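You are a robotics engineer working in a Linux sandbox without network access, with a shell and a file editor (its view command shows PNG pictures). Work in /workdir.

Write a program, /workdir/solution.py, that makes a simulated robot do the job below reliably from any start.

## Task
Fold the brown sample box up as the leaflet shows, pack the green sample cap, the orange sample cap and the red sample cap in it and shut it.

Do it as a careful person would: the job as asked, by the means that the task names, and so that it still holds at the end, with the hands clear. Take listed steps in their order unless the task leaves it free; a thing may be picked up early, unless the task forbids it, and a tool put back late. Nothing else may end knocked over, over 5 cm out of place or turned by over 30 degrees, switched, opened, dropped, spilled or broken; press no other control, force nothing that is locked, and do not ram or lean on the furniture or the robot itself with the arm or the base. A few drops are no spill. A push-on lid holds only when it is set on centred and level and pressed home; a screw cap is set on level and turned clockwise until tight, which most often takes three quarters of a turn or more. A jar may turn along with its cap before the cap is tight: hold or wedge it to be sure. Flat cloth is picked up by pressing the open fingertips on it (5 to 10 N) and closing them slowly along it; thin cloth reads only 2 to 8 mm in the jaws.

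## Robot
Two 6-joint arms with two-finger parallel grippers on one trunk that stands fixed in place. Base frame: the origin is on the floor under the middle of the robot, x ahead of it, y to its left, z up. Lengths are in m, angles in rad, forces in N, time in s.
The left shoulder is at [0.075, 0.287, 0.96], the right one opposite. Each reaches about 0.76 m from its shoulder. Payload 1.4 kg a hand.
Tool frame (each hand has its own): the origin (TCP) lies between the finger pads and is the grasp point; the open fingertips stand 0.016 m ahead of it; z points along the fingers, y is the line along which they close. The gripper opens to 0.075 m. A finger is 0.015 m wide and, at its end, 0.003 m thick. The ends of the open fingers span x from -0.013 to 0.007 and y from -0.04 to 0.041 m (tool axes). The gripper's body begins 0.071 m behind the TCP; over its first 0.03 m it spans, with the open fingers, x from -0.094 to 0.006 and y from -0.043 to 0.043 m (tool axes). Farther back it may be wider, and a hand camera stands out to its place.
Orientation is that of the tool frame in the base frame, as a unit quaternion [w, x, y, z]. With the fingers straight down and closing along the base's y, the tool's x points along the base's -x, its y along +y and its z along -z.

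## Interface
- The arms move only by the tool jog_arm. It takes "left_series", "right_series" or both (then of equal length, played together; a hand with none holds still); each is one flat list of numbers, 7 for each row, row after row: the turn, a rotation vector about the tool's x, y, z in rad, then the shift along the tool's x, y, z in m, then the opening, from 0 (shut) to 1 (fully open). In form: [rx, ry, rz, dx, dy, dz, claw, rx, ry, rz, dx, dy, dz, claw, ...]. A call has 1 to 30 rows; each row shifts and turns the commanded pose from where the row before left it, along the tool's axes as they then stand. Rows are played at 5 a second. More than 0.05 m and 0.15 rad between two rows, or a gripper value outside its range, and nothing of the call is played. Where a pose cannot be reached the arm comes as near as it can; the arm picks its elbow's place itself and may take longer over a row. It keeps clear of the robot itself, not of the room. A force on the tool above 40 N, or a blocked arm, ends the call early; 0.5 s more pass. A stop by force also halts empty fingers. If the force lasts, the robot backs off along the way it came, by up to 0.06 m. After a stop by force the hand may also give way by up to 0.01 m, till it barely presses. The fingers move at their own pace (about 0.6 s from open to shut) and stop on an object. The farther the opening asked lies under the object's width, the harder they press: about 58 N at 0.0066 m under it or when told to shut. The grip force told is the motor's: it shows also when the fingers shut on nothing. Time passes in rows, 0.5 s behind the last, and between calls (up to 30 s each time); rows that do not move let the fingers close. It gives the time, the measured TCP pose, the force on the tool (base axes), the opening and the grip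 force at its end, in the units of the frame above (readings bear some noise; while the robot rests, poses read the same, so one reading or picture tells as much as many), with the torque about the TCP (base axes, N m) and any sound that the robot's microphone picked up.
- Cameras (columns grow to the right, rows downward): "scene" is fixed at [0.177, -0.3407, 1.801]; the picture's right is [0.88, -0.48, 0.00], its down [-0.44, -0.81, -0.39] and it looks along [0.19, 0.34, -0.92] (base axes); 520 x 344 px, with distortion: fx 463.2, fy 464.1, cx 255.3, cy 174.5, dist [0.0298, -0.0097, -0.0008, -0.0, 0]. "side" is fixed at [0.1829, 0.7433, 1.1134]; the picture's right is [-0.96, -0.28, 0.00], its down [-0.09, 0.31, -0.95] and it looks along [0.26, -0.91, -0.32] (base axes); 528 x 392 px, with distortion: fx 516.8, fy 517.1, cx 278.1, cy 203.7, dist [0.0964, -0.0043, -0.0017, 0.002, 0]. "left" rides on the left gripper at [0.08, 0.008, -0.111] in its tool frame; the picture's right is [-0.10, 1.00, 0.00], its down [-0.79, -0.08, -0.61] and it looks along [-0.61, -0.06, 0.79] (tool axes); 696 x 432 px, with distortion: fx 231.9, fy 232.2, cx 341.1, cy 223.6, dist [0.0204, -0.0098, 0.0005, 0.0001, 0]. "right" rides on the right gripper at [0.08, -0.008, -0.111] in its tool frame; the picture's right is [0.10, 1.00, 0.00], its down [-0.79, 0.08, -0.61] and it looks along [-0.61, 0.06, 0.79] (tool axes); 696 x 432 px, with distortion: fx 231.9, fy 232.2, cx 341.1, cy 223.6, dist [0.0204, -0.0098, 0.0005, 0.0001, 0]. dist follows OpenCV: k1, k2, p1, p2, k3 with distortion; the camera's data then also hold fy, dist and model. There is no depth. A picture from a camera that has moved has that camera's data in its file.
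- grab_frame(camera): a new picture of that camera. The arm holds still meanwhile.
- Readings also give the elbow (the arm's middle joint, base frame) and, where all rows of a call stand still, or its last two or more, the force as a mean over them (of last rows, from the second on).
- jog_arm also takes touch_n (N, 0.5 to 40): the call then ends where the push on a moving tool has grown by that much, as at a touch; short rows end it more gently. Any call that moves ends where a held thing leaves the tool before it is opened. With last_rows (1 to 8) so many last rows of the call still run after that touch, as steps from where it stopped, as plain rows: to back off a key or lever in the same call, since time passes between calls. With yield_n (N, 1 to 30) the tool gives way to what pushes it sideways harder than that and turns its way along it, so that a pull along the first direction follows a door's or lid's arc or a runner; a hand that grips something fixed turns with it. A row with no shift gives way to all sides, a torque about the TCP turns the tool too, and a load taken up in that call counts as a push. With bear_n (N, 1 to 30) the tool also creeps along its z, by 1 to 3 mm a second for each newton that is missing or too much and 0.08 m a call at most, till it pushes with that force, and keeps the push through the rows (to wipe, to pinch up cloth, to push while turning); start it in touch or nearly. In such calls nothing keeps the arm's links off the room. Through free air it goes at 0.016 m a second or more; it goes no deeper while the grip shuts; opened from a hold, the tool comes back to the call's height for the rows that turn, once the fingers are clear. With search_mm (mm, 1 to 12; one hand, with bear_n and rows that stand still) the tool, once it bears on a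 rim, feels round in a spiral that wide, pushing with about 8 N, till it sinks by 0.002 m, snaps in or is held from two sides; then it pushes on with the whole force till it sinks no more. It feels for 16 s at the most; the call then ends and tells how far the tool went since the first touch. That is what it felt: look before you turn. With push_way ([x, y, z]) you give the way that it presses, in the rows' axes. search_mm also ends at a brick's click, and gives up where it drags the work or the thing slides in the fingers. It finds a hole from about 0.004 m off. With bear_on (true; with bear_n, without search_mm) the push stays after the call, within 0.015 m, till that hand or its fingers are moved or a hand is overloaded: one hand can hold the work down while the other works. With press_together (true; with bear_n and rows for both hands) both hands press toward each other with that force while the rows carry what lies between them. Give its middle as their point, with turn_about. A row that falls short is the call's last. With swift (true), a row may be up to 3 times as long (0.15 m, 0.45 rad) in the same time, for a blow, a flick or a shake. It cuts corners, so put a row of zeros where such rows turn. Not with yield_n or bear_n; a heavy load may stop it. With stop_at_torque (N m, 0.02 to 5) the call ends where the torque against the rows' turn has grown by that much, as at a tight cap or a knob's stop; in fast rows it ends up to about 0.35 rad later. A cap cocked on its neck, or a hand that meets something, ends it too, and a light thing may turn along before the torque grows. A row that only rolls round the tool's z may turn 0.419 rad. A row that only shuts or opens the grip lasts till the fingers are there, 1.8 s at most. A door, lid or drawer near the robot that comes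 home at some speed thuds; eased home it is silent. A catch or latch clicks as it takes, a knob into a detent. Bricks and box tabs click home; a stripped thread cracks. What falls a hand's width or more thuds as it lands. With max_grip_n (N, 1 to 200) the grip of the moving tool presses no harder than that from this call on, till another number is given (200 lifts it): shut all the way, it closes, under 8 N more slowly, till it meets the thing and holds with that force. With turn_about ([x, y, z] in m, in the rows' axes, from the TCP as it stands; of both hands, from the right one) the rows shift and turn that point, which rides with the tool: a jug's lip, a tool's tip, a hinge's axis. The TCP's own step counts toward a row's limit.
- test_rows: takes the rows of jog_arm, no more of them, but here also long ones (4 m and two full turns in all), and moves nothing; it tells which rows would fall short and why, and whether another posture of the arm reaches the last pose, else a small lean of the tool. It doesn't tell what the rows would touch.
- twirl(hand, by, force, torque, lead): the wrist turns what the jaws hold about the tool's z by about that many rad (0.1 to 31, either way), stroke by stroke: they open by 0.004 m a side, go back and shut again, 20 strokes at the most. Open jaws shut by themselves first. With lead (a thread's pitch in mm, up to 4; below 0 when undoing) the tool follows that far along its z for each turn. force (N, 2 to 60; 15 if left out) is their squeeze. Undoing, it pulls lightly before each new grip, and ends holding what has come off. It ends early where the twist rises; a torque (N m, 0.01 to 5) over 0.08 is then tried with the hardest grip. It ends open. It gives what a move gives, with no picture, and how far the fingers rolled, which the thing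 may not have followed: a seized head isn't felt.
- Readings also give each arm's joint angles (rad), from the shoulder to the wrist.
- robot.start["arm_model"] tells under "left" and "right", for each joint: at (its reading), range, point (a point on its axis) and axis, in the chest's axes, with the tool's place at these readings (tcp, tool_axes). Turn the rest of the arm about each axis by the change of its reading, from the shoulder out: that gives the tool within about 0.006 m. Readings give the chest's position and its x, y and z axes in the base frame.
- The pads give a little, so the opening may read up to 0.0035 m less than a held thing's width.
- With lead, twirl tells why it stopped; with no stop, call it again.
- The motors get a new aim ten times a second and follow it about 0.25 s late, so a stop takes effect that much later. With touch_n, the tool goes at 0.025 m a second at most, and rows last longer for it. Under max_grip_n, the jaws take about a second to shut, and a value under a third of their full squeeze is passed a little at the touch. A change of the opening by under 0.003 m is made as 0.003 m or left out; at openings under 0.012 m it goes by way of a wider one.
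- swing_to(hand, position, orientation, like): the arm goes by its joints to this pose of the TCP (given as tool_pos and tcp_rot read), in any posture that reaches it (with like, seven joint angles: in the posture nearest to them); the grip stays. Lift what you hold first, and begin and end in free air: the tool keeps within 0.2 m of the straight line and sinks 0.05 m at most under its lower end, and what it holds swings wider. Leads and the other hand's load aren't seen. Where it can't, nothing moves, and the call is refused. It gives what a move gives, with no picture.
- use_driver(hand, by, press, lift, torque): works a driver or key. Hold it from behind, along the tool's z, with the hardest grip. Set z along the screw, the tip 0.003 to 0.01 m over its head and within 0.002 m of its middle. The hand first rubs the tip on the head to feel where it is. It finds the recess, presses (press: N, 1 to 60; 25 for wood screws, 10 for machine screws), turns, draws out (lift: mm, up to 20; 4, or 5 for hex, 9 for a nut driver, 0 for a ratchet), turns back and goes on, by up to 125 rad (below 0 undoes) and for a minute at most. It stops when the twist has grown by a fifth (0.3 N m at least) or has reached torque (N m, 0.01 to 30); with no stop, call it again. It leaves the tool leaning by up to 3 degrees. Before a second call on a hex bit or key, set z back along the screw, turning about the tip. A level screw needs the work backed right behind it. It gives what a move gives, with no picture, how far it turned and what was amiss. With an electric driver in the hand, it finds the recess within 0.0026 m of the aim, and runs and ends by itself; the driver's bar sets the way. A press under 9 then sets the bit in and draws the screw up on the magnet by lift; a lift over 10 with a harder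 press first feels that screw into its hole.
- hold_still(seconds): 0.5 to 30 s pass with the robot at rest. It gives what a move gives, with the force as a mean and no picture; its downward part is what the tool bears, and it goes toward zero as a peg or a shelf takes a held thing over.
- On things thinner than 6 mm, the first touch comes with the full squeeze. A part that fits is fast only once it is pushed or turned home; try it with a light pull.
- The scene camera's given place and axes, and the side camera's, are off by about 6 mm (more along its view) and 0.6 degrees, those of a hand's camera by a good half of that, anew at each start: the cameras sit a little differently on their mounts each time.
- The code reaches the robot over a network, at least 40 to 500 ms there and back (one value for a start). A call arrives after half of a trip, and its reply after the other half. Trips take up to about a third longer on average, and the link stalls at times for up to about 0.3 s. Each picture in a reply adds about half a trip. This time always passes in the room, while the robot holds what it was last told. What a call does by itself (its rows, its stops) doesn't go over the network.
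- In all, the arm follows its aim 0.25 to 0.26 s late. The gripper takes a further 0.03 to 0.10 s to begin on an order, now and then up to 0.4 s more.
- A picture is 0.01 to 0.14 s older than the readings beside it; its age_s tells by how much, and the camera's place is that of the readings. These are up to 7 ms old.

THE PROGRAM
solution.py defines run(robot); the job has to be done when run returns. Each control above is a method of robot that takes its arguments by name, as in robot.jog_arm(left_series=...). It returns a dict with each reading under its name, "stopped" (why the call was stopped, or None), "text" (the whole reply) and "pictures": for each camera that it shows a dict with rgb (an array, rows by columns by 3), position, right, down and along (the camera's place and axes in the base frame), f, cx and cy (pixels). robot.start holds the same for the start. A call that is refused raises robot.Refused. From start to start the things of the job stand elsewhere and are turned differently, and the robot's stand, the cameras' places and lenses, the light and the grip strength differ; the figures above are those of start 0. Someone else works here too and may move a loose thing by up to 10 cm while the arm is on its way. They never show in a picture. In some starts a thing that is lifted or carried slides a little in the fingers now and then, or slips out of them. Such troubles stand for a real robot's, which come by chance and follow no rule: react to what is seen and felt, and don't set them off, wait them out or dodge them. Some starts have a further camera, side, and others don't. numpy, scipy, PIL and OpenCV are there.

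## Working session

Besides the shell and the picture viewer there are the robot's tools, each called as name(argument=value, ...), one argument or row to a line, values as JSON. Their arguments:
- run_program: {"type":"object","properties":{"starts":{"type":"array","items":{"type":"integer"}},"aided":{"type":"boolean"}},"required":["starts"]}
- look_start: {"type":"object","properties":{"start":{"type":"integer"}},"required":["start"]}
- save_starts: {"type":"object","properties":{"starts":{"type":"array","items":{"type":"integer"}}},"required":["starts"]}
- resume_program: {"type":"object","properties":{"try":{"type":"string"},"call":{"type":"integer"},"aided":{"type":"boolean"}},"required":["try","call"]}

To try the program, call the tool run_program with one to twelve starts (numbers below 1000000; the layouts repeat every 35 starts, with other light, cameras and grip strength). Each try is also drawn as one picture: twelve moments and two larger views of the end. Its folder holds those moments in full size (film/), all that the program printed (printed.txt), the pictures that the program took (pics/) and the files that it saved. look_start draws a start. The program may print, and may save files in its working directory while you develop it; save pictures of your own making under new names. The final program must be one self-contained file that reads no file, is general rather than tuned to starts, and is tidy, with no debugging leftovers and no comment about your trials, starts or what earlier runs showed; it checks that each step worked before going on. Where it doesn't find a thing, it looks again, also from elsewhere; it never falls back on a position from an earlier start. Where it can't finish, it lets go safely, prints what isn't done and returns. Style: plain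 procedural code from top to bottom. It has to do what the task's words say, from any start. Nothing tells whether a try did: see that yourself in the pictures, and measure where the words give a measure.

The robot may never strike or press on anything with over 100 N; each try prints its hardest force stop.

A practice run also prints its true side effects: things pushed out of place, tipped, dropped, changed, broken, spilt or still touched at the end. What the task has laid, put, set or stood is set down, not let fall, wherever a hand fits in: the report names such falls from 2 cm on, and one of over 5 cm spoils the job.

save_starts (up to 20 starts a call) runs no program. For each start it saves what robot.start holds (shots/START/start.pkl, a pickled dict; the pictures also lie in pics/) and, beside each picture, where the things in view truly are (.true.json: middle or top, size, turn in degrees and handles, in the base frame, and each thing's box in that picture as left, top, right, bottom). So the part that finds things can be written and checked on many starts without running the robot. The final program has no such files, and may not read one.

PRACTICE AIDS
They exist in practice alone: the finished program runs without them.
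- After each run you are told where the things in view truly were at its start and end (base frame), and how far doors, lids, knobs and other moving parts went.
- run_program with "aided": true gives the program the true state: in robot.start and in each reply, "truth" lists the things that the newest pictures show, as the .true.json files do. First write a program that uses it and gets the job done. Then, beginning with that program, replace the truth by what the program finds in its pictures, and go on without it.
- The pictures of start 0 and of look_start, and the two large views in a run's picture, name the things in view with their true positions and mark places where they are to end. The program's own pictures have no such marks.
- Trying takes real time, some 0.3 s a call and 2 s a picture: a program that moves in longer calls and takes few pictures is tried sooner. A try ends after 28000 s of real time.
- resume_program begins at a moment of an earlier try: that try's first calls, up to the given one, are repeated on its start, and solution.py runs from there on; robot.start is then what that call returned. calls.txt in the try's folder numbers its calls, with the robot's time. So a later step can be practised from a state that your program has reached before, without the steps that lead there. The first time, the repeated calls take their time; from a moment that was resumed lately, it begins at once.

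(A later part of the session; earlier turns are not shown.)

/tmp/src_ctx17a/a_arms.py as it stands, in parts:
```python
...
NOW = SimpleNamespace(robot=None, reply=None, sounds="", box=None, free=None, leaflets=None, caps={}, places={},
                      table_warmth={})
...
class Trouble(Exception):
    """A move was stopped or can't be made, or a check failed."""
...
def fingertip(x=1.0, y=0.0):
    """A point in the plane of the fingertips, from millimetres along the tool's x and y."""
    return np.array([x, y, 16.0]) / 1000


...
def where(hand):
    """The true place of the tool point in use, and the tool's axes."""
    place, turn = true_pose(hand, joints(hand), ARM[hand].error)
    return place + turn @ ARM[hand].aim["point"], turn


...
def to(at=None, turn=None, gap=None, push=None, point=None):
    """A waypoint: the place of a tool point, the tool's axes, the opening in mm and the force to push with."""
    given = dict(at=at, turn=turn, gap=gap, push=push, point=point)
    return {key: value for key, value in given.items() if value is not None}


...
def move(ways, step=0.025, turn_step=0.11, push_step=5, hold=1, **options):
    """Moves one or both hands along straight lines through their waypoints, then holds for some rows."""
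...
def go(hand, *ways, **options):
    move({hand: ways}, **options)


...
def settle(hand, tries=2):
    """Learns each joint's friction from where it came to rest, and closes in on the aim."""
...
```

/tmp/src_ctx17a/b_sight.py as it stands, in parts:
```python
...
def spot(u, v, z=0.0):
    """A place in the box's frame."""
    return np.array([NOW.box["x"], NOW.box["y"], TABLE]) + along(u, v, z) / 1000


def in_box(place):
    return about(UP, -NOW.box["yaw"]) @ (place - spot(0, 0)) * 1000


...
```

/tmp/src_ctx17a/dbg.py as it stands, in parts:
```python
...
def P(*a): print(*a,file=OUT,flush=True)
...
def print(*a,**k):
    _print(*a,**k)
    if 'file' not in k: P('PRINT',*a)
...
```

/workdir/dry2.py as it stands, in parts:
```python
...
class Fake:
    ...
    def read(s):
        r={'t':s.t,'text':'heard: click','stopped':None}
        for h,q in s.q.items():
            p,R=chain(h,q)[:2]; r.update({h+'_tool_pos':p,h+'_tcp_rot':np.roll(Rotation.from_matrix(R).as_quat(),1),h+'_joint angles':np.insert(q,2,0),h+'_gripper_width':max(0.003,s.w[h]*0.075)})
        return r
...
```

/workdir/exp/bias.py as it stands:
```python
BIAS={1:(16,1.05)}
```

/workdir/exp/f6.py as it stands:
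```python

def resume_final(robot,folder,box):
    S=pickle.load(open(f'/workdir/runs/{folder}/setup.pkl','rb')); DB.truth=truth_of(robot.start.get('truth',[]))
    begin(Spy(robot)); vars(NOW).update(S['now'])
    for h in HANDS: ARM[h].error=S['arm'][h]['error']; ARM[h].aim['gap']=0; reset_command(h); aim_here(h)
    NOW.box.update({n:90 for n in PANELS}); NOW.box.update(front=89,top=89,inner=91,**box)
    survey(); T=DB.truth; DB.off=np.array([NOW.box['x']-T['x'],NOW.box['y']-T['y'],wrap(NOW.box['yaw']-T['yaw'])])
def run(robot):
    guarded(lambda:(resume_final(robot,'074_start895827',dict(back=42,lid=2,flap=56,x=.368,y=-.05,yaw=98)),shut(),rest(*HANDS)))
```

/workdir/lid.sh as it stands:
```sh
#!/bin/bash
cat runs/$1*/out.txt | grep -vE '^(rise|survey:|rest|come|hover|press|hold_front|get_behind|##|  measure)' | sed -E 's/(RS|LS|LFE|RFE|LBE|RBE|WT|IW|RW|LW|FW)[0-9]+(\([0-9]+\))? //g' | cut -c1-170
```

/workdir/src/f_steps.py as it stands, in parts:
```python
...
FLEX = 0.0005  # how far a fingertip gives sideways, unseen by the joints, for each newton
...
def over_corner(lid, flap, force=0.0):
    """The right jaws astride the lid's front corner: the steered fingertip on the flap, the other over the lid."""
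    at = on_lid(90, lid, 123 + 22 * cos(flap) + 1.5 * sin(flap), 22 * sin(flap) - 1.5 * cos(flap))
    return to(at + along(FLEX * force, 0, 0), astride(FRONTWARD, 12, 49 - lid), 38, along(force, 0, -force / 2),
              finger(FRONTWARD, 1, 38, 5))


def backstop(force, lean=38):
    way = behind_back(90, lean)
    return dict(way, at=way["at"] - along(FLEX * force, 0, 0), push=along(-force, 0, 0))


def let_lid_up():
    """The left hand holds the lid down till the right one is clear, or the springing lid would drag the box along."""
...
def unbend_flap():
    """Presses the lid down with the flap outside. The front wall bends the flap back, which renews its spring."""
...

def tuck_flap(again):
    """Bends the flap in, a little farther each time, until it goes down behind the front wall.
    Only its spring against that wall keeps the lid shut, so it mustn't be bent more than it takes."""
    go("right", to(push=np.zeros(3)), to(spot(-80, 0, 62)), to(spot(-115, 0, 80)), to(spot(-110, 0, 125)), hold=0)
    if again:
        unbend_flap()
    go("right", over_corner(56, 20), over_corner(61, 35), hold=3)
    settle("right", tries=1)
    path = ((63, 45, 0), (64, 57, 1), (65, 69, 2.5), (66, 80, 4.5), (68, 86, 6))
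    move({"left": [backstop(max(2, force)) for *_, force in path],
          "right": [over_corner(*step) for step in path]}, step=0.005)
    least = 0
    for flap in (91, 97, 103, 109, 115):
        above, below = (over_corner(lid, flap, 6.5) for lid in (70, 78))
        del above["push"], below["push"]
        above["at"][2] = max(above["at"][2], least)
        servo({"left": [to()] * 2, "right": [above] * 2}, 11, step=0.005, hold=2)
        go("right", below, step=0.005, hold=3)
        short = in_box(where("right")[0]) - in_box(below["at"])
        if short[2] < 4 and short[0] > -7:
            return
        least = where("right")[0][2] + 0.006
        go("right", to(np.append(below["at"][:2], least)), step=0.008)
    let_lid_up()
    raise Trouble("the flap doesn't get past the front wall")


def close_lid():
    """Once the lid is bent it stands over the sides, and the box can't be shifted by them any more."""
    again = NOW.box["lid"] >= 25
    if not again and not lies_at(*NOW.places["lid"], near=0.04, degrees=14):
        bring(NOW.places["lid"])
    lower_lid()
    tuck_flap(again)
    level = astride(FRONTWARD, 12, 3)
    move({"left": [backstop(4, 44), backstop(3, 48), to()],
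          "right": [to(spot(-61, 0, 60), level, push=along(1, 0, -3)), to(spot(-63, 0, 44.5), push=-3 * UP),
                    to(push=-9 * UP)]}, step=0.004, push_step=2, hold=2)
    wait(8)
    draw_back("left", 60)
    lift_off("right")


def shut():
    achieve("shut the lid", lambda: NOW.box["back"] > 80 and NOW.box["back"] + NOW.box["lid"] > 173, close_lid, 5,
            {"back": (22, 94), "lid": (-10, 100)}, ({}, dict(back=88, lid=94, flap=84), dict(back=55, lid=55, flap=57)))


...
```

```bash
cd /workdir; python3 - <<'EOF'
p='src/f_steps.py'; s=open(p).read()
old=s[s.index("def tuck_flap(again):"):s.index("def close_lid():")]
new='''def flap_span(force):
    """From the lid's crease, which the left fingertip backs, to the right fingertip. It shrinks as the flap bends."""
    u, _, z = in_box(where("right")[0])
    return np.hypot(in_box(where("left")[0])[0] - 1 - u, z - 42.5) + 1000 * FLEX * force


def tuck_flap(again):
    """Bends the flap in, a little farther each time, until it goes down behind the front wall.
    Only its spring against that wall keeps the lid shut, so it mustn't be bent more than it takes."""
    go("right", to(push=np.zeros(3)), to(spot(-80, 0, 62)), to(spot(-115, 0, 80)), to(spot(-110, 0, 125)), hold=0)
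    if again:
        unbend_flap()
    go("right", over_corner(56, 20), over_corner(61, 35), hold=3)
    settle("right", tries=1)
    force = 2
    path = ((63, 45, 0), (64, 57, 1), (65, 70, force), (66, 85, force))
    move({"left": [backstop(force)] * 4, "right": [over_corner(*step) for step in path]}, step=0.005, hold=2)
    for span in (122.5, 120.5, 118.5, 116.5):
        while flap_span(force) > span and force < 11:
            force += np.clip(0.13 * (flap_span(force) - span), 0.3, 1.2)
            move({"left": [backstop(force)], "right": [over_corner(66, 85, force)]}, hold=2)
        below = over_corner(78, 85, force)
        go("right", over_corner(72, 85, force), below, step=0.005, hold=3)
        if where("right")[0][2] < below["at"][2] + 0.005 and flap_span(force) < span + 5:
            return
        go("right", over_corner(66, 85, force), step=0.008, hold=2)
    let_lid_up()
    raise Trouble("the flap doesn't get past the front wall")


'''
s=s.replace(old,new); open(p,'w').write(s)
EOF
cat > exp/f7.py <<'EOF'

_fs=flap_span; _ll=lower_lid; NN=[0]; LAST=[0]
def lower_lid():
    NN[0]+=1; _ll()
def flap_span(force):
    r=_fs(force)
    if r!=LAST[0]: P('  span',round(r,1),'force',round(force,1)); LAST[0]=r
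    return r+BIAS.get(NN[0],0)
EOF
python3 - <<'EOF'
exec(open('/workdir/ld.py').read())
NOW.box=dict(x=.365,y=-.05,yaw=98)
for a in ((63,45,0),(64,57,1),(65,70,2),(66,85,2),(72,85,2),(78,85,2),(70,91,6.5),(78,91,6.5),(78,100,6.5)): 
    p=in_box(over_corner(*a)['at']); print(a,np.round(p,1),round(np.hypot(in_box(backstop(a[2])['at'])[0]-1-p[0],p[2]-42.5)+.5*a[2],1))
print(in_box(backstop(2)['at']))
EOF
```

```text
(63, 45, 0) [-64.4  -0.   93. ] 142.2
(64, 57, 1) [-63.1  -0.   86.4] 138.8
(65, 70, 2) [-60.5  -0.   80. ] 134.5
(66, 85, 2) [-56.7   0.   74. ] 129.3
(72, 85, 2) [-59.4  -0.   60.8] 129.3
(78, 85, 2) [-60.6  -0.   47.5] 129.3
(70, 91, 6.5) [-54.3   0.   64.3] 124.9
(78, 91, 6.5) [-56.1   0.   46.8] 124.8
(78, 100, 6.5) [-52.7   0.   46.1] 121.4
[68.6 -0.  31.5]
```

```bash
cd /workdir; sed -i 's/for span in (122.5, 120.5, 118.5, 116.5):/for span in (123.5, 121.5, 119.5, 117.5):/' src/f_steps.py; echo "BIAS={1:10}" > exp/bias.py; sed -i 's/close_lid, 5,/close_lid, 5,/' src/f_steps.py; cat > exp/f8.py <<'EOF'

_ach=achieve
def achieve(what,done,act,tries,*a): _ach(what,done,act,min(tries,TRIES),*a)
TRIES=2
EOF
./b.sh exp/f6.py exp/f7.py exp/f8.py exp/bias.py
```

```text
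(no output)
```

resume_program(
  try="074_start895827",
  call=583,
  aided=true,
)

```text
start 895827: the program ran to its end; ended at 1279 s after 102 calls; force stops 0; side effects: none; picture: runs/081_start895827/film.png
truly, at the start (base frame, m): brown sample box middle [0.377, -0.04, 0.741], turned -166.0 degrees; sample cap middle [0.368, 0.231, 0.753], turned 111.0 degrees; brown sample box inside top [0.377, -0.042, 0.743], turned -166.0 degrees; sample cap middle [0.272, -0.4, 0.753], turned 124.0 degrees; sample cap middle [0.415, -0.38, 0.753], turned 139.0 degrees; brown sample box right front ear middle [0.237, 0.017, 0.741], turned to -0.0 degrees (shut 90.0, open 0.0); brown sample box right lid wing middle [0.309, -0.234, 0.741], turned to 0.0 degrees (shut 90.0, open 0.0); brown sample box right side middle [0.258, -0.069, 0.741], turned to 0.0 degrees (shut 90.0, open 0.0); brown sample box front wall middle [0.356, 0.044, 0.741], turned to -0.0 degrees (shut 90.0, open 0.0); brown sample box wall top middle [0.35, 0.068, 0.741], turned to -0.0 degrees (shut 90.0, open 0.0); brown sample box inner wall middle [0.344, 0.09, 0.741], turned to 0.0 degrees (shut 90.0, open 0.0); brown sample box lid flap middle [0.435, -0.28, 0.741], turned to 0.0 degrees (shut 90.0, open 0.0); brown sample box lid middle [0.417, -0.205, 0.741], turned to -0.0 degrees (shut 90.0, open 0.0); brown sample box right back ear middle [0.279, -0.153, 0.741], turned to 0.0 degrees (shut 90.0, open 0.0); brown sample box back wall middle [0.397, -0.125, 0.741], turned to -0.0 degrees (shut 90.0, open 0.0); brown sample box left front ear middle [0.474, 0.075, 0.741], turned to -0.0 degrees (shut 90.0, open 0.0)
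truly, at the end (base frame, m): sample cap middle [0.308, -0.107, 0.756], turned 89.0 degrees; brown sample box inside top [0.365, -0.082, 0.743], turned 7.0 degrees; sample cap middle [0.367, -0.058, 0.756], turned 117.0 degrees; sample cap middle [0.423, -0.09, 0.756], turned 146.0 degrees; brown sample box wall top middle [0.373, -0.147, 0.783], turned to 90.2 degrees (shut 90.0, open 0.0); brown sample box lid flap middle [0.372, -0.138, 0.777], turned to 89.3 degrees (shut 90.0, open 0.0); brown sample box front wall middle [0.373, -0.15, 0.762], turned to 89.3 degrees (shut 90.0, open 0.0); brown sample box inner wall middle [0.373, -0.143, 0.762], turned to 88.9 degrees (shut 90.0, open 0.0); brown sample box left lid wing middle [0.268, -0.091, 0.773], turned to 88.8 degrees (shut 90.0, open 0.0); brown sample box left side middle [0.265, -0.096, 0.762], turned to 90.2 degrees (shut 90.0, open 0.0); brown sample box lid middle [0.365, -0.076, 0.788], turned to 88.4 degrees (shut 90.0, open 0.0); leaflet middle [0.504, 0.5, 0.873], turned -90.0 degrees; brown sample box left back ear middle [0.281, -0.03, 0.762], turned to 89.3 degrees (shut 90.0, open 0.0); brown sample box back wall middle [0.358, -0.016, 0.762], turned to 86.4 degrees (shut 90.0, open 0.0); brown sample box right lid wing middle [0.462, -0.069, 0.773], turned to 89.0 degrees (shut 90.0, open 0.0); brown sample box right side middle [0.467, -0.072, 0.762], turned to 89.4 degrees (shut 90.0, open 0.0)
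truly, parts that move: brown sample box right front ear turns from 90 (shut) to 0 (open) degrees: -0 at the start, -0 to -0 on the way, -0 at the end; brown sample box right lid wing turns from 90 (shut) to 0 (open) degrees: 0 at the start, 0 to 90 on the way, 89 at the end; brown sample box right side turns from 90 (shut) to 0 (open) degrees: 0 at the start, 0 to 89.4 on the way, 89.4 at the end; brown sample box front wall turns from 90 (shut) to 0 (open) degrees: -0 at the start, -0 to 90.6 on the way, 89.3 at the end; brown sample box wall top turns from 90 (shut) to 0 (open) degrees: -0 at the start, -0 to 90.3 on the way, 90.2 at the end; brown sample box inner wall turns from 90 (shut) to 0 (open) degrees: 0 at the start, 0 to 88.9 on the way, 88.9 at the end; brown sample box lid flap turns from 90 (shut) to 0 (open) degrees: 0 at the start, 0 to 137.5 on the way, 89.3 at the end; brown sample box lid turns from 90 (shut) to 0 (open) degrees: -0 at the start, -0 to 92.6 on the way, 88.4 at the end
shut the lid: the flap doesn't get past the front wall
```

```bash
cd /workdir; ./lid.sh 081 | grep -v "lower_lid:[89]\|lid by" | awk '/lower_lid:1[26]/{l=$0;next} l{print l;l=""} 1' | head -70
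```

```text
SURVEY 0.368 -0.050 98.0 BW42 LF56 box[-3 5 -1.0]
push_lid_upright:1 t1128 l[67 0 108] e[1 0 -1] w0 F[3 5 2] BW88 lid5 box[0 -0 -0.1]
lower_lid:16     t1146 l[70 -0 29] e[1 -0 -3] w72 F[3 2 4] BW91 lid60 box[0 -0 -0.1]
tuck_flap:3      t1149 r[-109 -8 127] e[1 -8 2] w0 F[1 -0 -2] BW91 lid61 box[0 -0 0.1]
tuck_flap:6      t1151 r[-65 -3 106] e[-2 -3 5] w38 F[1 -2 1] BW91 lid61 box[0 -0 -0.2]
tuck_flap:7      t1152 r[-64 -1 100] e[-1 -1 -1] w38 F[-0 -0 2] BW91 lid62 box[0 -0 -0.2]
tuck_flap:10     t1155 l[67 0 30] e[-2 0 -1] w72 F[4 3 1] r[-59 1 74] e[-3 1 -0] w38 F[-2 -0 3] BW88 lid70 LF81 box[-5 -0 0.3]
  span 130.1 force 2
tuck_flap:14     t1156 l[67 0 30] e[-1 0 -1] w72 F[5 2 1] r[-58 1 74] e[-2 1 -0] w38 F[-3 1 3] BW87 lid70 LF83 box[-5 -0 0.3]
  span 130.1 force 3.2
tuck_flap:14     t1158 l[67 1 30] e[-1 1 -1] w72 F[7 3 2] r[-55 2 73] e[0 2 -1] w38 F[-4 0 4] BW87 lid70 LF92 box[-5 -0 0.3]
  span 126.8 force 4.4
tuck_flap:14     t1159 l[66 0 31] e[-1 0 -1] w73 F[8 2 1] r[-53 2 73] e[2 2 -1] w38 F[-5 1 3] BW87 lid70 LF97 box[-5 -0 0.3]
  span 124.8 force 5.6
tuck_flap:14     t1160 l[66 1 31] e[-1 1 -1] w73 F[8 2 0] r[-50 2 72] e[4 2 -2] w38 F[-6 3 3] BW86 lid70 LF104 box[-6 0 0.3]
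  span 122.1 force 6.8
tuck_flap:14     t1161 l[64 2 30] e[-2 2 -1] w73 F[9 4 -1] r[-46 4 72] e[8 4 -2] w38 F[-7 4 3] BW84 lid72 LF117 box[-8 1 0.3]
  span 116.7 force 7.9
tuck_flap:14     t1162 l[60 2 31] e[-6 2 -0] w73 F[8 3 -0] r[-39 5 73] e[14 5 -1] w38 F[-6 3 3] BW83 lid68 LF132 box[-12 2 0.3]
  span 107.0 force 8.3
tuck_flap:16     t1165 r[-34 4 60] e[23 4 12] w38 F[-4 -0 7] BW82 lid66 LF129 box[-18 0 0.7]
tuck_flap:19     t1166 r[-39 3 69] e[15 3 -5] w38 F[-6 -0 -1] BW82 lid65 LF135 box[-19 1 0.8]
  span 101.9 force 8.3
tuck_flap:16     t1169 r[-34 3 60] e[24 3 12] w38 F[-5 -0 8] BW81 lid67 LF129 box[-18 0 0.8]
tuck_flap:19     t1170 r[-38 4 69] e[16 4 -5] w38 F[-6 0 -1] BW83 lid64 LF136 box[-18 0 0.8]
  span 101.4 force 8.3
tuck_flap:16     t1173 r[-34 3 60] e[24 3 12] w38 F[-5 -0 8] BW82 lid67 LF129 box[-18 0 0.8]
tuck_flap:19     t1175 r[-39 4 69] e[15 4 -5] w38 F[-6 -0 -2] BW82 lid64 LF135 box[-19 1 0.3]
  span 102.0 force 8.3
tuck_flap:16     t1177 r[-34 3 60] e[23 3 12] w38 F[-4 0 7] BW81 lid66 LF129 box[-19 1 0.3]
tuck_flap:19     t1179 r[-39 4 69] e[15 4 -5] w38 F[-7 -0 -1] BW82 lid65 LF135 box[-19 1 0.3]
let_lid_up:2     t1180 l[61 -1 40] e[-8 -1 9] w72 F[7 4 7] BW83 lid68 LF138 box[-19 1 0.3]
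lift_off:1       t1182 r[-55 -7 133] e[-2 -7 -1] w38 F[0 -0 -1] BW86 lid74 LF80 box[-19 1 0.4]
let_lid_up:4     t1183 r[-116 0 132] e[4 0 -3] w38 F[-0 -4 -1] BW87 lid74 LF80 box[-19 1 0.4]
let_lid_up:5     t1185 l[92 2 17] e[1 2 -2] w72 F[-0 -0 2] BW60 lid47 LF80 box[-21 3 -0.6]
draw_back:2      t1186 l[139 -2 37] e[-2 -2 -3] w72 F[-1 -2 -2] BW51 lid42 LF80 box[-21 3 -0.6]
PRINT shut the lid: the flap doesn't get past the front wall
back_off:5       t1188 l[140 3 35] e[1 5 -1] w72 F[1 1 1] r[-117 3 132] e[1 0 -0] w38 F[-0 1 1] BW51 lid42 LF80 box[-21 3 -0.6]
back_off:14      t1188 l[140 3 36] e[1 4 -1] w72 F[1 1 1] BW51 lid42 LF80 box[-21 3 -0.6]
leave:2          t1190 l[174 -6 54] e[-1 -6 -2] w72 F[-1 -2 -3] BW51 lid42 LF80 box[-21 3 -0.6]
back_off:14      t1191 r[-116 3 132] e[1 0 -0] w58 F[-0 1 -0] BW51 lid42 LF80 box[-21 3 -0.6]
leave:2          t1192 r[-127 7 170] e[2 -3 1] w58 F[0 0 -2] BW51 lid42 LF80 box[-21 3 -0.6]
SURVEY 0.368 -0.071 97.3 BW51 lid42 LF83(80) box[-0 -1 0.2]
lower_lid:16     t1229 l[72 -2 29] e[2 -2 -2] w72 F[2 2 3] BW89 lid63 LF80 box[0 -1 0.2]
tuck_flap:3      t1231 r[-109 -7 126] e[1 -7 1] w0 F[-0 0 -0] BW89 lid63 LF80 box[0 -1 0.3]
unbend_flap:5    t1233 r[-13 2 116] e[2 2 3] w0 F[-1 4 -0] BW89 lid64 LF80 box[0 -1 0.3]
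unbend_flap:6    t1236 r[-37 0 60] e[3 0 1] w0 F[0 -0 4] BW91 lid82 LF54 box[0 -1 0.1]
unbend_flap:7    t1240 r[-107 3 122] e[3 3 -3] w0 F[1 -3 -1] BW86 lid71 LF64 box[0 -1 0.1]
tuck_flap:6      t1242 r[-60 -3 106] e[3 -3 5] w38 F[1 -1 1] BW86 lid71 LF64 box[0 -1 0.3]
tuck_flap:7      t1243 r[-65 -1 99] e[-2 -1 -2] w38 F[1 0 2] BW86 lid71 LF64 box[0 -1 0.3]
tuck_flap:10     t1246 l[66 -3 30] e[-3 -3 -1] w72 F[2 1 1] r[-55 0 76] e[1 0 2] w38 F[-1 0 3] BW83 lid72 LF96 box[-8 -1 0.2]
  span 126.1 force 2
tuck_flap:14     t1247 l[66 -3 30] e[-2 -3 -2] w72 F[3 1 1] r[-54 0 76] e[3 0 2] w38 F[-2 -0 3] BW84 lid72 LF96 box[-8 -1 0.2]
  span 125.1 force 2.3
tuck_flap:14     t1248 l[66 -3 30] e[-2 -3 -2] w72 F[3 1 1] r[-54 0 75] e[3 0 1] w38 F[-1 0 3] BW84 lid72 LF100 box[-8 -1 0.2]
  span 124.7 force 2.6
tuck_flap:14     t1249 l[66 -3 30] e[-2 -3 -1] w72 F[4 2 1] r[-53 1 75] e[3 1 1] w38 F[-2 0 3] BW84 lid72 LF100 box[-8 -1 0.2]
  span 123.8 force 2.9
tuck_flap:14     t1250 l[66 -3 30] e[-2 -3 -1] w72 F[4 2 1] r[-53 0 75] e[3 0 1] w38 F[-2 1 3] BW84 lid72 LF100 box[-8 -1 0.2]
  span 123.8 force 3.2
tuck_flap:14     t1252 l[66 -3 30] e[-2 -3 -1] w72 F[5 2 1] r[-53 0 75] e[3 0 1] w38 F[-2 1 3] BW84 lid72 LF101 box[-8 -1 0.2]
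  span 123.9 force 3.5
tuck_flap:14     t1253 l[66 -3 30] e[-2 -3 -1] w72 F[5 2 0] r[-52 1 75] e[4 1 1] w38 F[-3 1 3] BW84 lid72 LF103 box[-8 -1 0.2]
  span 123.2 force 3.8
tuck_flap:16     t1255 r[-55 2 49] e[5 2 1] w38 F[-2 -0 3] BW85 lid80 LF107 box[-8 -1 0.1]
  span 121.0 force 3.8
close_lid:8      t1259 l[63 -0 32] e[-5 -0 0] w72 F[-1 -2 -1] r[-65 1 43] e[-2 1 -2] w38 F[1 -1 11] BW90 lid92 LF88 box[-8 -2 0.5]
draw_back:2      t1268 l[128 -3 48] e[-0 -3 -3] w72 F[-2 -3 -2] BW90 lid93 LF88 box[-8 -2 0.5]
lift_off:1       t1270 r[-61 -7 117] e[2 -7 -2] w38 F[-1 -0 -1] BW86 lid88 LF89 box[-10 -1 0.3]
SURVEY 0.370 -0.081 97.2 BW87 lid88 LF84(89) box[0 0 0.4]
```

```bash
cd /workdir; ls; ls exp; cat b.sh; cat src/f_steps.py
```

```text
b.sh
cal.py
cal2.py
cal3.py
callat.sh
capm.py
col.py
col2.py
d2.py
d2.sh
design.py
dry.py
dry2.py
exp
fit0.py
flap.py
flap2.py
geo.py
kfit.py
kfit2.py
kin.py
last.sh
ld.py
lg.py
lib0.py
lib1.py
lib2.py
lib3.py
lid.sh
maps.pkl
maps.py
mk.sh
mont.py
out.txt
pics
poses.pkl
probe.pkl
replay.py
runs
s2.sh
scan.py
shots
show.sh
solution.py
src
start0
sv.sh
t.py
t2.py
v
vis.py
wing.py
wing2.py
bias.py
e1.py
e10.py
e11.py
e12.py
e13.py
e14.py
e15.py
e16.py
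e17.py
e18.py
e19.py
e2.py
e20.py
e21.py
e22.py
e23.py
e24.py
e25.py
e26.py
e27.py
e28.py
e29.py
e3.py
e30.py
e31.py
e32.py
e33.py
e34.py
e35.py
e36.py
e37.py
e4.py
e5.py
e6.py
e7.py
e8.py
e9.py
f1.py
f2.py
f3.py
f4.py
f5.py
f6.py
f7.py
f8.py
g1.py
p1.py
p2.py
p3.py
p4.py
p5.py
p6.py
#!/bin/bash
cd /workdir; cat src/[a-z]_*.py src/dbg.py "$@" > solution.py; python3 -m pyflakes solution.py 2>/dev/null | head; python3 -c "compile(open('solution.py').read(),'s','exec')"

# ---------------------------------------------------------------- the steps

FRONTWARD, LIDWARD = (-1, 0), (1, 0)
FLEX = 0.0005  # how far a fingertip gives sideways, unseen by the joints, for each newton
# Where a hand lies low on the table beside the box, for each of the box's working places
LOW_ZONES = {"left side": [rectangle(-70, 130, -270, 0), rectangle(-155, 262, -200, 0)],
             "right side": [rectangle(-70, 130, 0, 270), rectangle(-155, 262, 0, 200)],
             "front": [rectangle(-285, 0, -80, 110)], "lid": [rectangle(0, 390, -100, 110)]}
ROUTE = ("right side", "left side", "right side", "front", "lid")


def set_up():
    """Calibrates, finds the table and the caps, and chooses where the box is to lie for each step."""
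    views = calibrate()
    map_table(views[1:])
    for colour in CAPS:
        NOW.caps[colour] = find_cap(views, colour)
        if NOW.caps[colour] is None:
            locate(colour)
    near, far, right = table_edges()
    left = {x: room((x, 0), (0, 1)) for x in (0.4, 0.44, 0.48)}
    x, y = np.clip(far - 0.2, 0.395, 0.41), np.clip(right + 0.35, -0.05, 0.06)
    shift = np.clip(0.325 - min(left.values()), 0, 0.03)
    NOW.places = {"pivot": (np.clip(min(near + 0.15, far - 0.255), 0.33, 0.43), y / 2),
                  "right side": (x, 0.035, 194), "left side": (x, -0.035 - shift, 166),
                  "front": (np.clip(near + 0.19, 0.34, 0.42), y, 98),
                  "lid": (max(0.365, near + 0.13), np.clip(min(y, left[0.4] - 0.5), -0.14, 0), 98),
                  "right wing": (max(0.38, near + 0.13), 0.01, 225),
                  "left wing": (max(0.365, near + 0.13), np.clip(left[0.48] - 0.45, -0.13, -0.02), 135),
                  "flap": (max(0.375, near + 0.13), np.clip(left[0.44] - 0.38, -0.04, 0), 86)}


def fold_sides():
    """The blank is turned lid toward the robot, so that each hand has the other-named side next to it."""
    clear_way(ROUTE)
    for hand in HANDS[::-1]:
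        goal = NOW.places[hand + " side"]
        if hand == "right":
            achieve("turn the blank round", lambda: lies_at(*goal), lambda: drag_stroke(goal, NOW.places["pivot"]), 14)
        bring(goal)
        out = (0, -SIDE[hand])
        stand_up(hand, OTHER[hand] + " side", (20, out[1] * 101.5), out, 41, slide=70)


def fold_ear(hand, name):
    """Grips an ear from above and twists it in, its tip lifted over the slots, while the other hand holds the base."""
    side, end = SIDE[OTHER[hand]], PANELS[name][2][0]
    hinge = np.array([end * 63.2, side * (101.5 + 22.5 * cos(NOW.box[OTHER[hand] + " side"]))])

    def pose(angle, pitch):
        way, lift = np.array([end * cos(angle), -side * sin(angle)]), min(angle, 90) / 30
        heading = NOW.box["yaw"] + np.degrees(np.arctan2(way[1], way[0]))
        return spot(*hinge + 33 * way, 23 + lift), facing(heading, pitch + lift)

    def arc(option):
        return [pose(angle, option[1]) for angle in np.linspace(option[0], 147, 10)]

    options = [(start, pitch) for start in np.arange(max(0, NOW.box[name]), 120, 3) for pitch in (0, 3, 6, 9)]
    start, pitch = first_reachable(hand, sorted(options, key=sum), arc)
    press(OTHER[hand], spot(0, -side * 54, 3), leaning(180, -5, side * 27), 9)
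    take(hand, pose((start + NOW.box[name]) / 2, pitch)[0], pose(start, pitch)[1], 40, alone=False)
    go(hand, *[to(*step) for step in arc((start, pitch))[1:]], turn_step=0.14, hold=2)
    check_card(hand)
    wait(8)
    go(hand, *[to(*pose(angle, pitch)) for angle in np.linspace(147, 87, 4)], turn_step=0.14)
    leave(hand)
    lift_off(OTHER[hand])
    NOW.box[name] = 87


def fold_ears():
    for hand in HANDS[::-1]:
        for name in (OTHER[hand] + " front ear", OTHER[hand] + " back ear"):
            bring(NOW.places[OTHER[hand] + " side"])
            achieve("fold the " + name, lambda: NOW.box[name] > 50, lambda: fold_ear(hand, name), 4, {name: (-30, 100)})
            NOW.box[name] = 87


def on_front(front, top, far, off=0.0, v=0.0):
    """A place on the straight inner wall: far from its crease, and off its outer face."""
    angle = front + top
    return spot(-66.7 - 41 * cos(front) - (6.8 + far) * cos(angle) - off * sin(angle), v,
                1.5 + 41 * sin(front) + (6.8 + far) * sin(angle) - off * cos(angle))


def hold_for_front():
    press("left", spot(25, -25, 3), leaning(-110, -38, -8), 16)


def raise_front():
    """Takes the inner wall and lifts the whole front by it, pulling inward so that the base crease takes the bend."""
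    def way(front, force):
        top = 20 - front / 10
        return to(on_front(front, top, 15, v=12), astride(FRONTWARD, 18, front + top - 90),
                  push=force * along(sin(front), 0, cos(front)))

    start_crease("right", ["top", "inner"], (-111, 10), FRONTWARD, 43.5, (0, 20))
    hold_for_front()
    fork("right", (-66.7, 12), FRONTWARD, 88, 66, 18, alone=False)
    go("right", *[way(front, 3.5) for front in np.linspace(12, 93, 8)], hold=2)
    wait(6)
    go("right", *[way(front, 0) for front in np.linspace(90, 55, 4)])
    leave("right", back=0.045)
    lift_off("left")
    NOW.box.update(front=52, top=16)


def roll_front():
    """One finger rolls the inner wall over and down; the jaws squeeze both walls together and press the tabs home."""
    def way(at, lean, opening, push=None):
        return to(at, astride(FRONTWARD, 12, -lean), opening, push, finger(FRONTWARD, -1, opening + 3, 5))

    def over(front, top, lean, opening, force, off=3):
        return way(on_front(front, top, 27, off), lean, opening, force * along(sin(front + top), 0, cos(front + top)))

    def inside(z, opening, lean=0):
        return way(spot(opening - 66.7, 0, z), lean, opening)

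    hold_for_front()
    front, top = NOW.box["front"], NOW.box["top"] + NOW.box["inner"]
    if top < 70:
        first = over(front, top, 50, 45, 0, off=14)
        come("right", dict(first, at=first["at"] + along(-0.02, 0, 0.04)), alone=False)
        go("right", first, hold=2)
        go("right", over(front + 3, top + 4, 50, 45, 0), over(72, top + 6, 48, 45, 1.5), over(90, top + 9, 45, 45, 3),
           over(90, 60, 38, 45, 4.5), over(90, 75, 30, 42, 5), over(90, 90, 22, 40, 4), step=0.01, hold=0)
    else:
        hover("right", way(spot(-70, 0, 52), 35, 43), over=0, alone=False)
        go("right", way(spot(-50, 0, 54), 30, 43, along(2, 0, 0)),
           way(spot(-31, 0, 48), 24, 41, along(2, 0, -1)), step=0.01)
    servo({"right": [inside(36, 35, 12), inside(28, 33, 4), inside(21, 31), inside(16, 29), inside(15, 27)]},
          14, step=0.008)
    go("right", *[inside(14, opening) for opening in (23, 19, 15, 10)], step=0.008)
    go("right", to(gap=0))
    go("right", to(), max_grip_n=12)
    for force in (12, 20, 26, 32):
        go("right", to(push=-force * UP), push_step=3, hold=2)
        if "click" in NOW.sounds:
            break
    go("right", to(push=np.zeros(3)), hold=0)
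    leave("right", 35, 0.06)
    press("right", spot(-62, 0, 45), astride(FRONTWARD, 12, 0), 22, alone=False)
    lift_off("right")
    lift_off("left")


def fold_front():
    clear_way(ROUTE[3:])
    bring(NOW.places["front"])
    achieve("raise the front wall", lambda: NOW.box["front"] > 35, raise_front, 3, {"front": (0, 90), "top": (0, 60)})
    achieve("roll the front wall over and lock it", lambda: NOW.box["front"] > 82, roll_front, 5,
            {"front": (30, 94), "top": (0, 92)},
            ({}, dict(front=89, top=89, inner=91), dict(front=52, top=54, inner=63)))
    NOW.box.update(front=89, top=89, inner=91)


def on_lid(back, lid, far, off=0.0, v=0.0):
    """A place on the lid: far from its crease, and off its inner face."""
    angle = back + lid
    return spot(66.6 + 41 * cos(back) + far * cos(angle) - off * sin(angle), v,
                1.5 + 41 * sin(back) + far * sin(angle) + off * cos(angle))


def behind_lid(back, lid, opening=0, force=None):
    """A left fingertip against the lid's outside. While the lid is low, that is near its free edge."""
    angle = back + lid
    far = np.interp(angle, (30, 85), (132 if NOW.box["flap"] < 30 else 90, 66))
    lean = np.interp(angle, (30, 90, 138, 147, 153), (62, 48, 45, 39, 35))
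    push = None if force is None else force * along(-sin(angle), 0, cos(angle))
    return to(on_lid(back, lid, far, -1.5), astride(LIDWARD, max(2, 14 - angle / 8), -lean), opening, push,
              finger(LIDWARD, -1, opening + 3, 4))


def behind_back(back, lean):
    """The open left jaws, one fingertip against the back wall's outside and the other over the lid."""
    return to(on_lid(back, 0, -11, -3), astride(LIDWARD, 2, -lean), 72, point=finger(LIDWARD, 1, 75, 4))


def hold_front_wall():
    press("right", spot(-62.5, 0, 44), leaning(-90, 35, -10), 15)
    go("right", to(push=along(2.5, 0, -15)))


def get_behind(first):
    """The left hand comes in from behind the box."""
    come("left", dict(first, at=first["at"] + along(0.055, 0, 0.08)), alone=False)
    go("left", to(first["at"] + along(0.045, 0, 0.007)), first, step=0.015)


def prop_lid():
    """Tips the box by one of its sides, so that a left finger gets under the flat lid."""
    def pose(tilt, side):
        edge, tip = spot(-68, 0), about(along(0, -1, 0), tilt)
        return edge + tip @ (spot(15, side * 102, 22) - edge), tip @ facing(NOW.box["yaw"])

    side = first_reachable("right", (1, -1), lambda s: [pose(10, s), (pose(0, s)[0] + 0.06 * UP, pose(0, s)[1])])
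    take("right", *pose(0, side))
    go("right", to(*pose(10, side)), turn_step=0.04, hold=2)
    check_card("right")
    get_behind(behind_lid(4, 0))
    go("right", to(*pose(4, side)), turn_step=0.04, hold=2)
    leave("right", back=0.06)


def push_lid_upright(back, lid):
    go("left", *[behind_lid(angle, max(lid, 0), force=1) for angle in np.linspace(back, 90, 8)], step=0.015)


def draw_back(hand, u):
    aim = ARM[hand].aim
    go(hand, to(aim["at"] + along(u / 1000, 0, 0.02), push=np.zeros(3)), hold=0)


def raise_lid():
    """The lid is the lever: the crease under the back wall bears most, and takes the bend."""
    back, lid = NOW.box["back"], NOW.box["lid"]
    lying = back + lid < 16
    if lying:
        prop_lid()
    press("right", spot(8, -35, 3), leaning(-90, 33), 15, alone=not lying)
    if not lying:
        get_behind(behind_lid(back - 12, lid))
    push_lid_upright(max(back, 8), lid)
    go("left", behind_lid(90, 7, force=1.5))
    wait(8)
    go("left", *[behind_lid(angle, 0, force=0) for angle in (80, 65, 50, 35)], step=0.015)
    draw_back("left", 50)
    lift_off("right")
    NOW.box["back"] = 48


def fold_back():
    """Caps on the lid's side are first brought round to the front, while the way over the box is still open."""
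    ahead = (GRID - spot(0, 0)[:2]) @ along(1, 0, 0)[:2]
    for colour in CAPS:
        if in_box(flat(NOW.caps[colour]))[0] > 30:
            move_cap(colour, -np.maximum(*map(reach_map, HANDS)) - (ahead > -0.03))
            survey()
    clear_way(("lid", "right wing", "left wing", "flap", "lid"), back=48)
    survey()
    bring(NOW.places["lid"])
    achieve("raise the back wall", lambda: NOW.box["back"] > 33, raise_lid, 5, {"back": (0, 90), "lid": (-10, 50)})


def fold_on_lid(hand, name, grips, top):
    """Takes a wing or the flap by its faces, turns it to top degrees and eases it back. A grip is a place on the blank
    and the slant, toward the hand's own side, from which the fingers come down along the lid."""
    def pose(angle, u, v, slant):
        place, turn = panel_frames({**NOW.box, name: angle})[name]
        x, z = flat([sin(slant), SIDE[hand] * cos(slant)]), flat([-cos(slant), SIDE[hand] * sin(slant)])
        return place + turn @ (u, v, 0) / 1000, turn @ np.array([x, np.cross(z, x), z]).T

    def arc(grip):
        return [pose(angle, *grip) for angle in np.linspace(NOW.box[name], top, 11)]

    grip = first_reachable(hand, grips, arc)
    if name == "flap":
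        hold_front_wall()
    else:
        press(OTHER[hand], spot(-20, 0, 3), facing(SIDE[hand] * 30, 10, SIDE[hand] * 10), 12)
    take(hand, *arc(grip)[0], 40, 0.085, alone=False)
    go(hand, *[to(*step) for step in arc(grip)[1:]], turn_step=0.14, hold=2)
    check_card(hand)
    wait(8)
    go(hand, *[to(*pose(angle, *grip)) for angle in np.linspace(top, top * KEPT, 4)], turn_step=0.14)
    leave(hand)
    lift_off(OTHER[hand])
    NOW.box[name] = top * KEPT


def fold_wings():
    """Each hand folds the wing that lies next to it; the left one then folds the flap."""
    jobs = [(hand + " wing", hand, OTHER[hand] + " wing",
             [(196, -SIDE[hand] * 117, slant) for slant in (27, 22, 32, 17)], 153) for hand in HANDS[::-1]]
    jobs.append(("flap", "left", "flap", [(248, v, slant) for v in (0, 45) for slant in (-30, -38, -46, -54)], 100))
    for place, hand, name, grips, top in jobs:
        bring(NOW.places[place])
        achieve("fold the " + name, lambda: NOW.box[name] > top * KEPT - 16,
                lambda: fold_on_lid(hand, name, grips, top), 4, {name: (0, 110), "back": (22, 70)})


def is_packed(views, colour):
    inside = footprint([np.array([spot(u, v) for u, v in rectangle(-60, 60, -98, 98)])])
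    return sum((from_above(view, cap_colours(view)[colour], CAP_HEIGHT) * inside).sum() for view in views) > 220


def pack():
    """The slots are filled from near to far, so that the broad side of the fingers faces the empty part of the box."""
    bring(NOW.places["lid"])
    loose = CAPS
    for _ in range(3):
        for colour in loose:
            move_cap(colour)
            views = survey()
        loose = [colour for colour in CAPS if not is_packed(views, colour)]
        if not loose:
            return
        for colour in loose:
            locate(colour)
    raise Trouble("the caps don't all lie in the box")


def lid_under_finger():
    """How far the lid is bent, going by the left fingertip that lies on it while the other backs the wall."""
    at, turn = where("left")
    u, _, z = in_box(at + turn @ (finger(LIDWARD, -1, 75, 4) - finger(LIDWARD, 1, 75, 4)))
    return np.degrees(np.arctan2(68 - u, z - 42))


def lower_lid():
    """Stands the back wall up and bends the lid over it, no farther than leaves the flap room to swing in.
    A lid bent before mustn't meet the ears on the way."""
    back, lid = NOW.box["back"], max(NOW.box["lid"], 2)
    hold_front_wall()
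    if lid < 25:
        get_behind(behind_lid(back - 14, lid))
        push_lid_upright(back, lid)
        go("left", behind_lid(90, lid, 72, 1.5), hold=3)
        servo({"left": [behind_lid(90, angle, 72) for angle in np.linspace(lid, 57, 5)[1:]]}, 4.5, step=0.012)
    else:
        get_behind(behind_back(back - 8, 62))
        servo({"left": [behind_back(back, lean) for back, lean in ((60, 62), (70, 62), (80, 58), (88, 50), (90, 42))]},
              8, step=0.012)
        aim_here("left")
    for force in np.arange(0, 5, 0.6):
        go("left", dict(behind_back(90, 39), push=along(-1, 0, -force)), step=0.012, hold=3)
        if lid_under_finger() > 58:
            return


def over_corner(lid, flap, force=0.0):
    """The right jaws astride the lid's front corner: the steered fingertip on the flap, the other over the lid."""
    at = on_lid(90, lid, 123 + 22 * cos(flap) + 1.5 * sin(flap), 22 * sin(flap) - 1.5 * cos(flap))
    return to(at + along(FLEX * force, 0, 0), astride(FRONTWARD, 12, 49 - lid), 38, along(force, 0, -force / 2),
              finger(FRONTWARD, 1, 38, 5))


def backstop(force, lean=38):
    way = behind_back(90, lean)
    return dict(way, at=way["at"] - along(FLEX * force, 0, 0), push=along(-force, 0, 0))


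def let_lid_up():
    """The left hand holds the lid down till the right one is clear, or the springing lid would drag the box along."""
    go("left", dict(behind_back(90, 25), push=along(-2, 0, -5)), step=0.008)
    lift_off("right", 0.06)
    go("right", to(spot(-120, 0, 135)), hold=0)
    go("left", *[dict(behind_back(*step), push=np.zeros(3)) for step in ((88, 50), (78, 60), (60, 62), (42, 62))],
       step=0.012)
    draw_back("left", 50)


def unbend_flap():
    """Presses the lid down with the flap outside. The front wall bends the flap back, which renews its spring."""
    def on_top(lid, force=0):
        return to(on_lid(90, lid, 108, -1.5), astride(FRONTWARD, 12, -15), 0, -force * UP, fingertip(5))

    go("right", on_top(50), hold=2)
    go("right", on_top(60), on_top(70, 1), on_top(77, 2), on_top(82, 3), step=0.008, hold=3)
    go("right", on_top(70), on_top(50), to(spot(-110, 0, 125)), step=0.012, hold=0)


def flap_span(force):
    """From the lid's crease, which the left fingertip backs, to the right fingertip. It shrinks as the flap bends."""
    u, _, z = in_box(where("right")[0])
    return np.hypot(in_box(where("left")[0])[0] - 1 - u, z - 42.5) + 1000 * FLEX * force


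def tuck_flap(again):
    """Bends the flap in, a little farther each time, until it goes down behind the front wall.
    Only its spring against that wall keeps the lid shut, so it mustn't be bent more than it takes."""
    go("right", to(push=np.zeros(3)), to(spot(-80, 0, 62)), to(spot(-115, 0, 80)), to(spot(-110, 0, 125)), hold=0)
    if again:
        unbend_flap()
    go("right", over_corner(56, 20), over_corner(61, 35), hold=3)
    settle("right", tries=1)
    force = 2
    path = ((63, 45, 0), (64, 57, 1), (65, 70, force), (66, 85, force))
    move({"left": [backstop(force)] * 4, "right": [over_corner(*step) for step in path]}, step=0.005, hold=2)
    for span in (123.5, 121.5, 119.5, 117.5):
        while flap_span(force) > span and force < 11:
            force += np.clip(0.13 * (flap_span(force) - span), 0.3, 1.2)
            move({"left": [backstop(force)], "right": [over_corner(66, 85, force)]}, hold=2)
        below = over_corner(78, 85, force)
        go("right", over_corner(72, 85, force), below, step=0.005, hold=3)
        if where("right")[0][2] < below["at"][2] + 0.005 and flap_span(force) < span + 5:
            return
        go("right", over_corner(66, 85, force), step=0.008, hold=2)
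    let_lid_up()
    raise Trouble("the flap doesn't get past the front wall")


def close_lid():
    """Once the lid is bent it stands over the sides, and the box can't be shifted by them any more."""
    again = NOW.box["lid"] >= 25
    if not again and not lies_at(*NOW.places["lid"], near=0.04, degrees=14):
        bring(NOW.places["lid"])
    lower_lid()
    tuck_flap(again)
    level = astride(FRONTWARD, 12, 3)
    move({"left": [backstop(4, 44), backstop(3, 48), to()],
          "right": [to(spot(-61, 0, 60), level, push=along(1, 0, -3)), to(spot(-63, 0, 44.5), push=-3 * UP),
                    to(push=-9 * UP)]}, step=0.004, push_step=2, hold=2)
    wait(8)
    draw_back("left", 60)
    lift_off("right")


def shut():
    achieve("shut the lid", lambda: NOW.box["back"] > 80 and NOW.box["back"] + NOW.box["lid"] > 173, close_lid, 5,
            {"back": (22, 94), "lid": (-10, 100)}, ({}, dict(back=88, lid=94, flap=84), dict(back=55, lid=55, flap=57)))


STEPS = (("finding the things", set_up), ("the sides", fold_sides), ("the ears", fold_ears),
         ("the front wall", fold_front), ("the back wall", fold_back), ("the wings and the flap", fold_wings),
         ("packing the caps", pack), ("shutting the lid", shut))
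```

```bash
cd /workdir; cat src/z_run.py; for f in exp/f6.py exp/f7.py exp/f8.py exp/bias.py lid.sh; do echo "== $f"; cat $f; done; wc -l src/*.py
```

```text
def begin(robot):
    NOW.robot, NOW.reply = robot, robot.start
    for hand, arm in ARM.items():
        arm.error, arm.friction = np.zeros(17), np.array([JOINT_FRICTION, JOINT_FRICTION])
        arm.aim = dict(gap=gap(hand), point=fingertip())
        rebase(hand)
        aim_here(hand)


def run(robot):
    begin(robot)
    for done, (_, step) in enumerate(STEPS):
        try:
            step()
        except (Trouble, robot.Refused) as trouble:
            print(f"Stopped: {trouble}. Not done: {', '.join(name for name, _ in STEPS[done:])}.")
            back_off()
            return
    rest(*HANDS)
    print("The box is folded, packed and shut.")
== exp/f6.py

def resume_final(robot,folder,box):
    S=pickle.load(open(f'/workdir/runs/{folder}/setup.pkl','rb')); DB.truth=truth_of(robot.start.get('truth',[]))
    begin(Spy(robot)); vars(NOW).update(S['now'])
    for h in HANDS: ARM[h].error=S['arm'][h]['error']; ARM[h].aim['gap']=0; reset_command(h); aim_here(h)
    NOW.box.update({n:90 for n in PANELS}); NOW.box.update(front=89,top=89,inner=91,**box)
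    survey(); T=DB.truth; DB.off=np.array([NOW.box['x']-T['x'],NOW.box['y']-T['y'],wrap(NOW.box['yaw']-T['yaw'])])
def run(robot):
    guarded(lambda:(resume_final(robot,'074_start895827',dict(back=42,lid=2,flap=56,x=.368,y=-.05,yaw=98)),shut(),rest(*HANDS)))
== exp/f7.py

_fs=flap_span; _ll=lower_lid; NN=[0]; LAST=[0]
def lower_lid():
    NN[0]+=1; _ll()
def flap_span(force):
    r=_fs(force)
    if r!=LAST[0]: P('  span',round(r,1),'force',round(force,1)); LAST[0]=r
    return r+BIAS.get(NN[0],0)
== exp/f8.py

_ach=achieve
def achieve(what,done,act,tries,*a): _ach(what,done,act,min(tries,TRIES),*a)
TRIES=2
== exp/bias.py
BIAS={1:10}
== lid.sh
#!/bin/bash
cat runs/$1*/out.txt | grep -vE '^(rise|survey:|rest|come|hover|press|hold_front|get_behind|##|  measure)' | sed -E 's/(RS|LS|LFE|RFE|LBE|RBE|WT|IW|RW|LW|FW)[0-9]+(\([0-9]+\))? //g' | cut -c1-170
  355 src/a_arms.py
  283 src/b_sight.py
  178 src/c_setup.py
  315 src/d_moves.py
  120 src/dbg.py
  178 src/e_caps.py
  417 src/f_steps.py
   22 src/z_run.py
 1868 total
```

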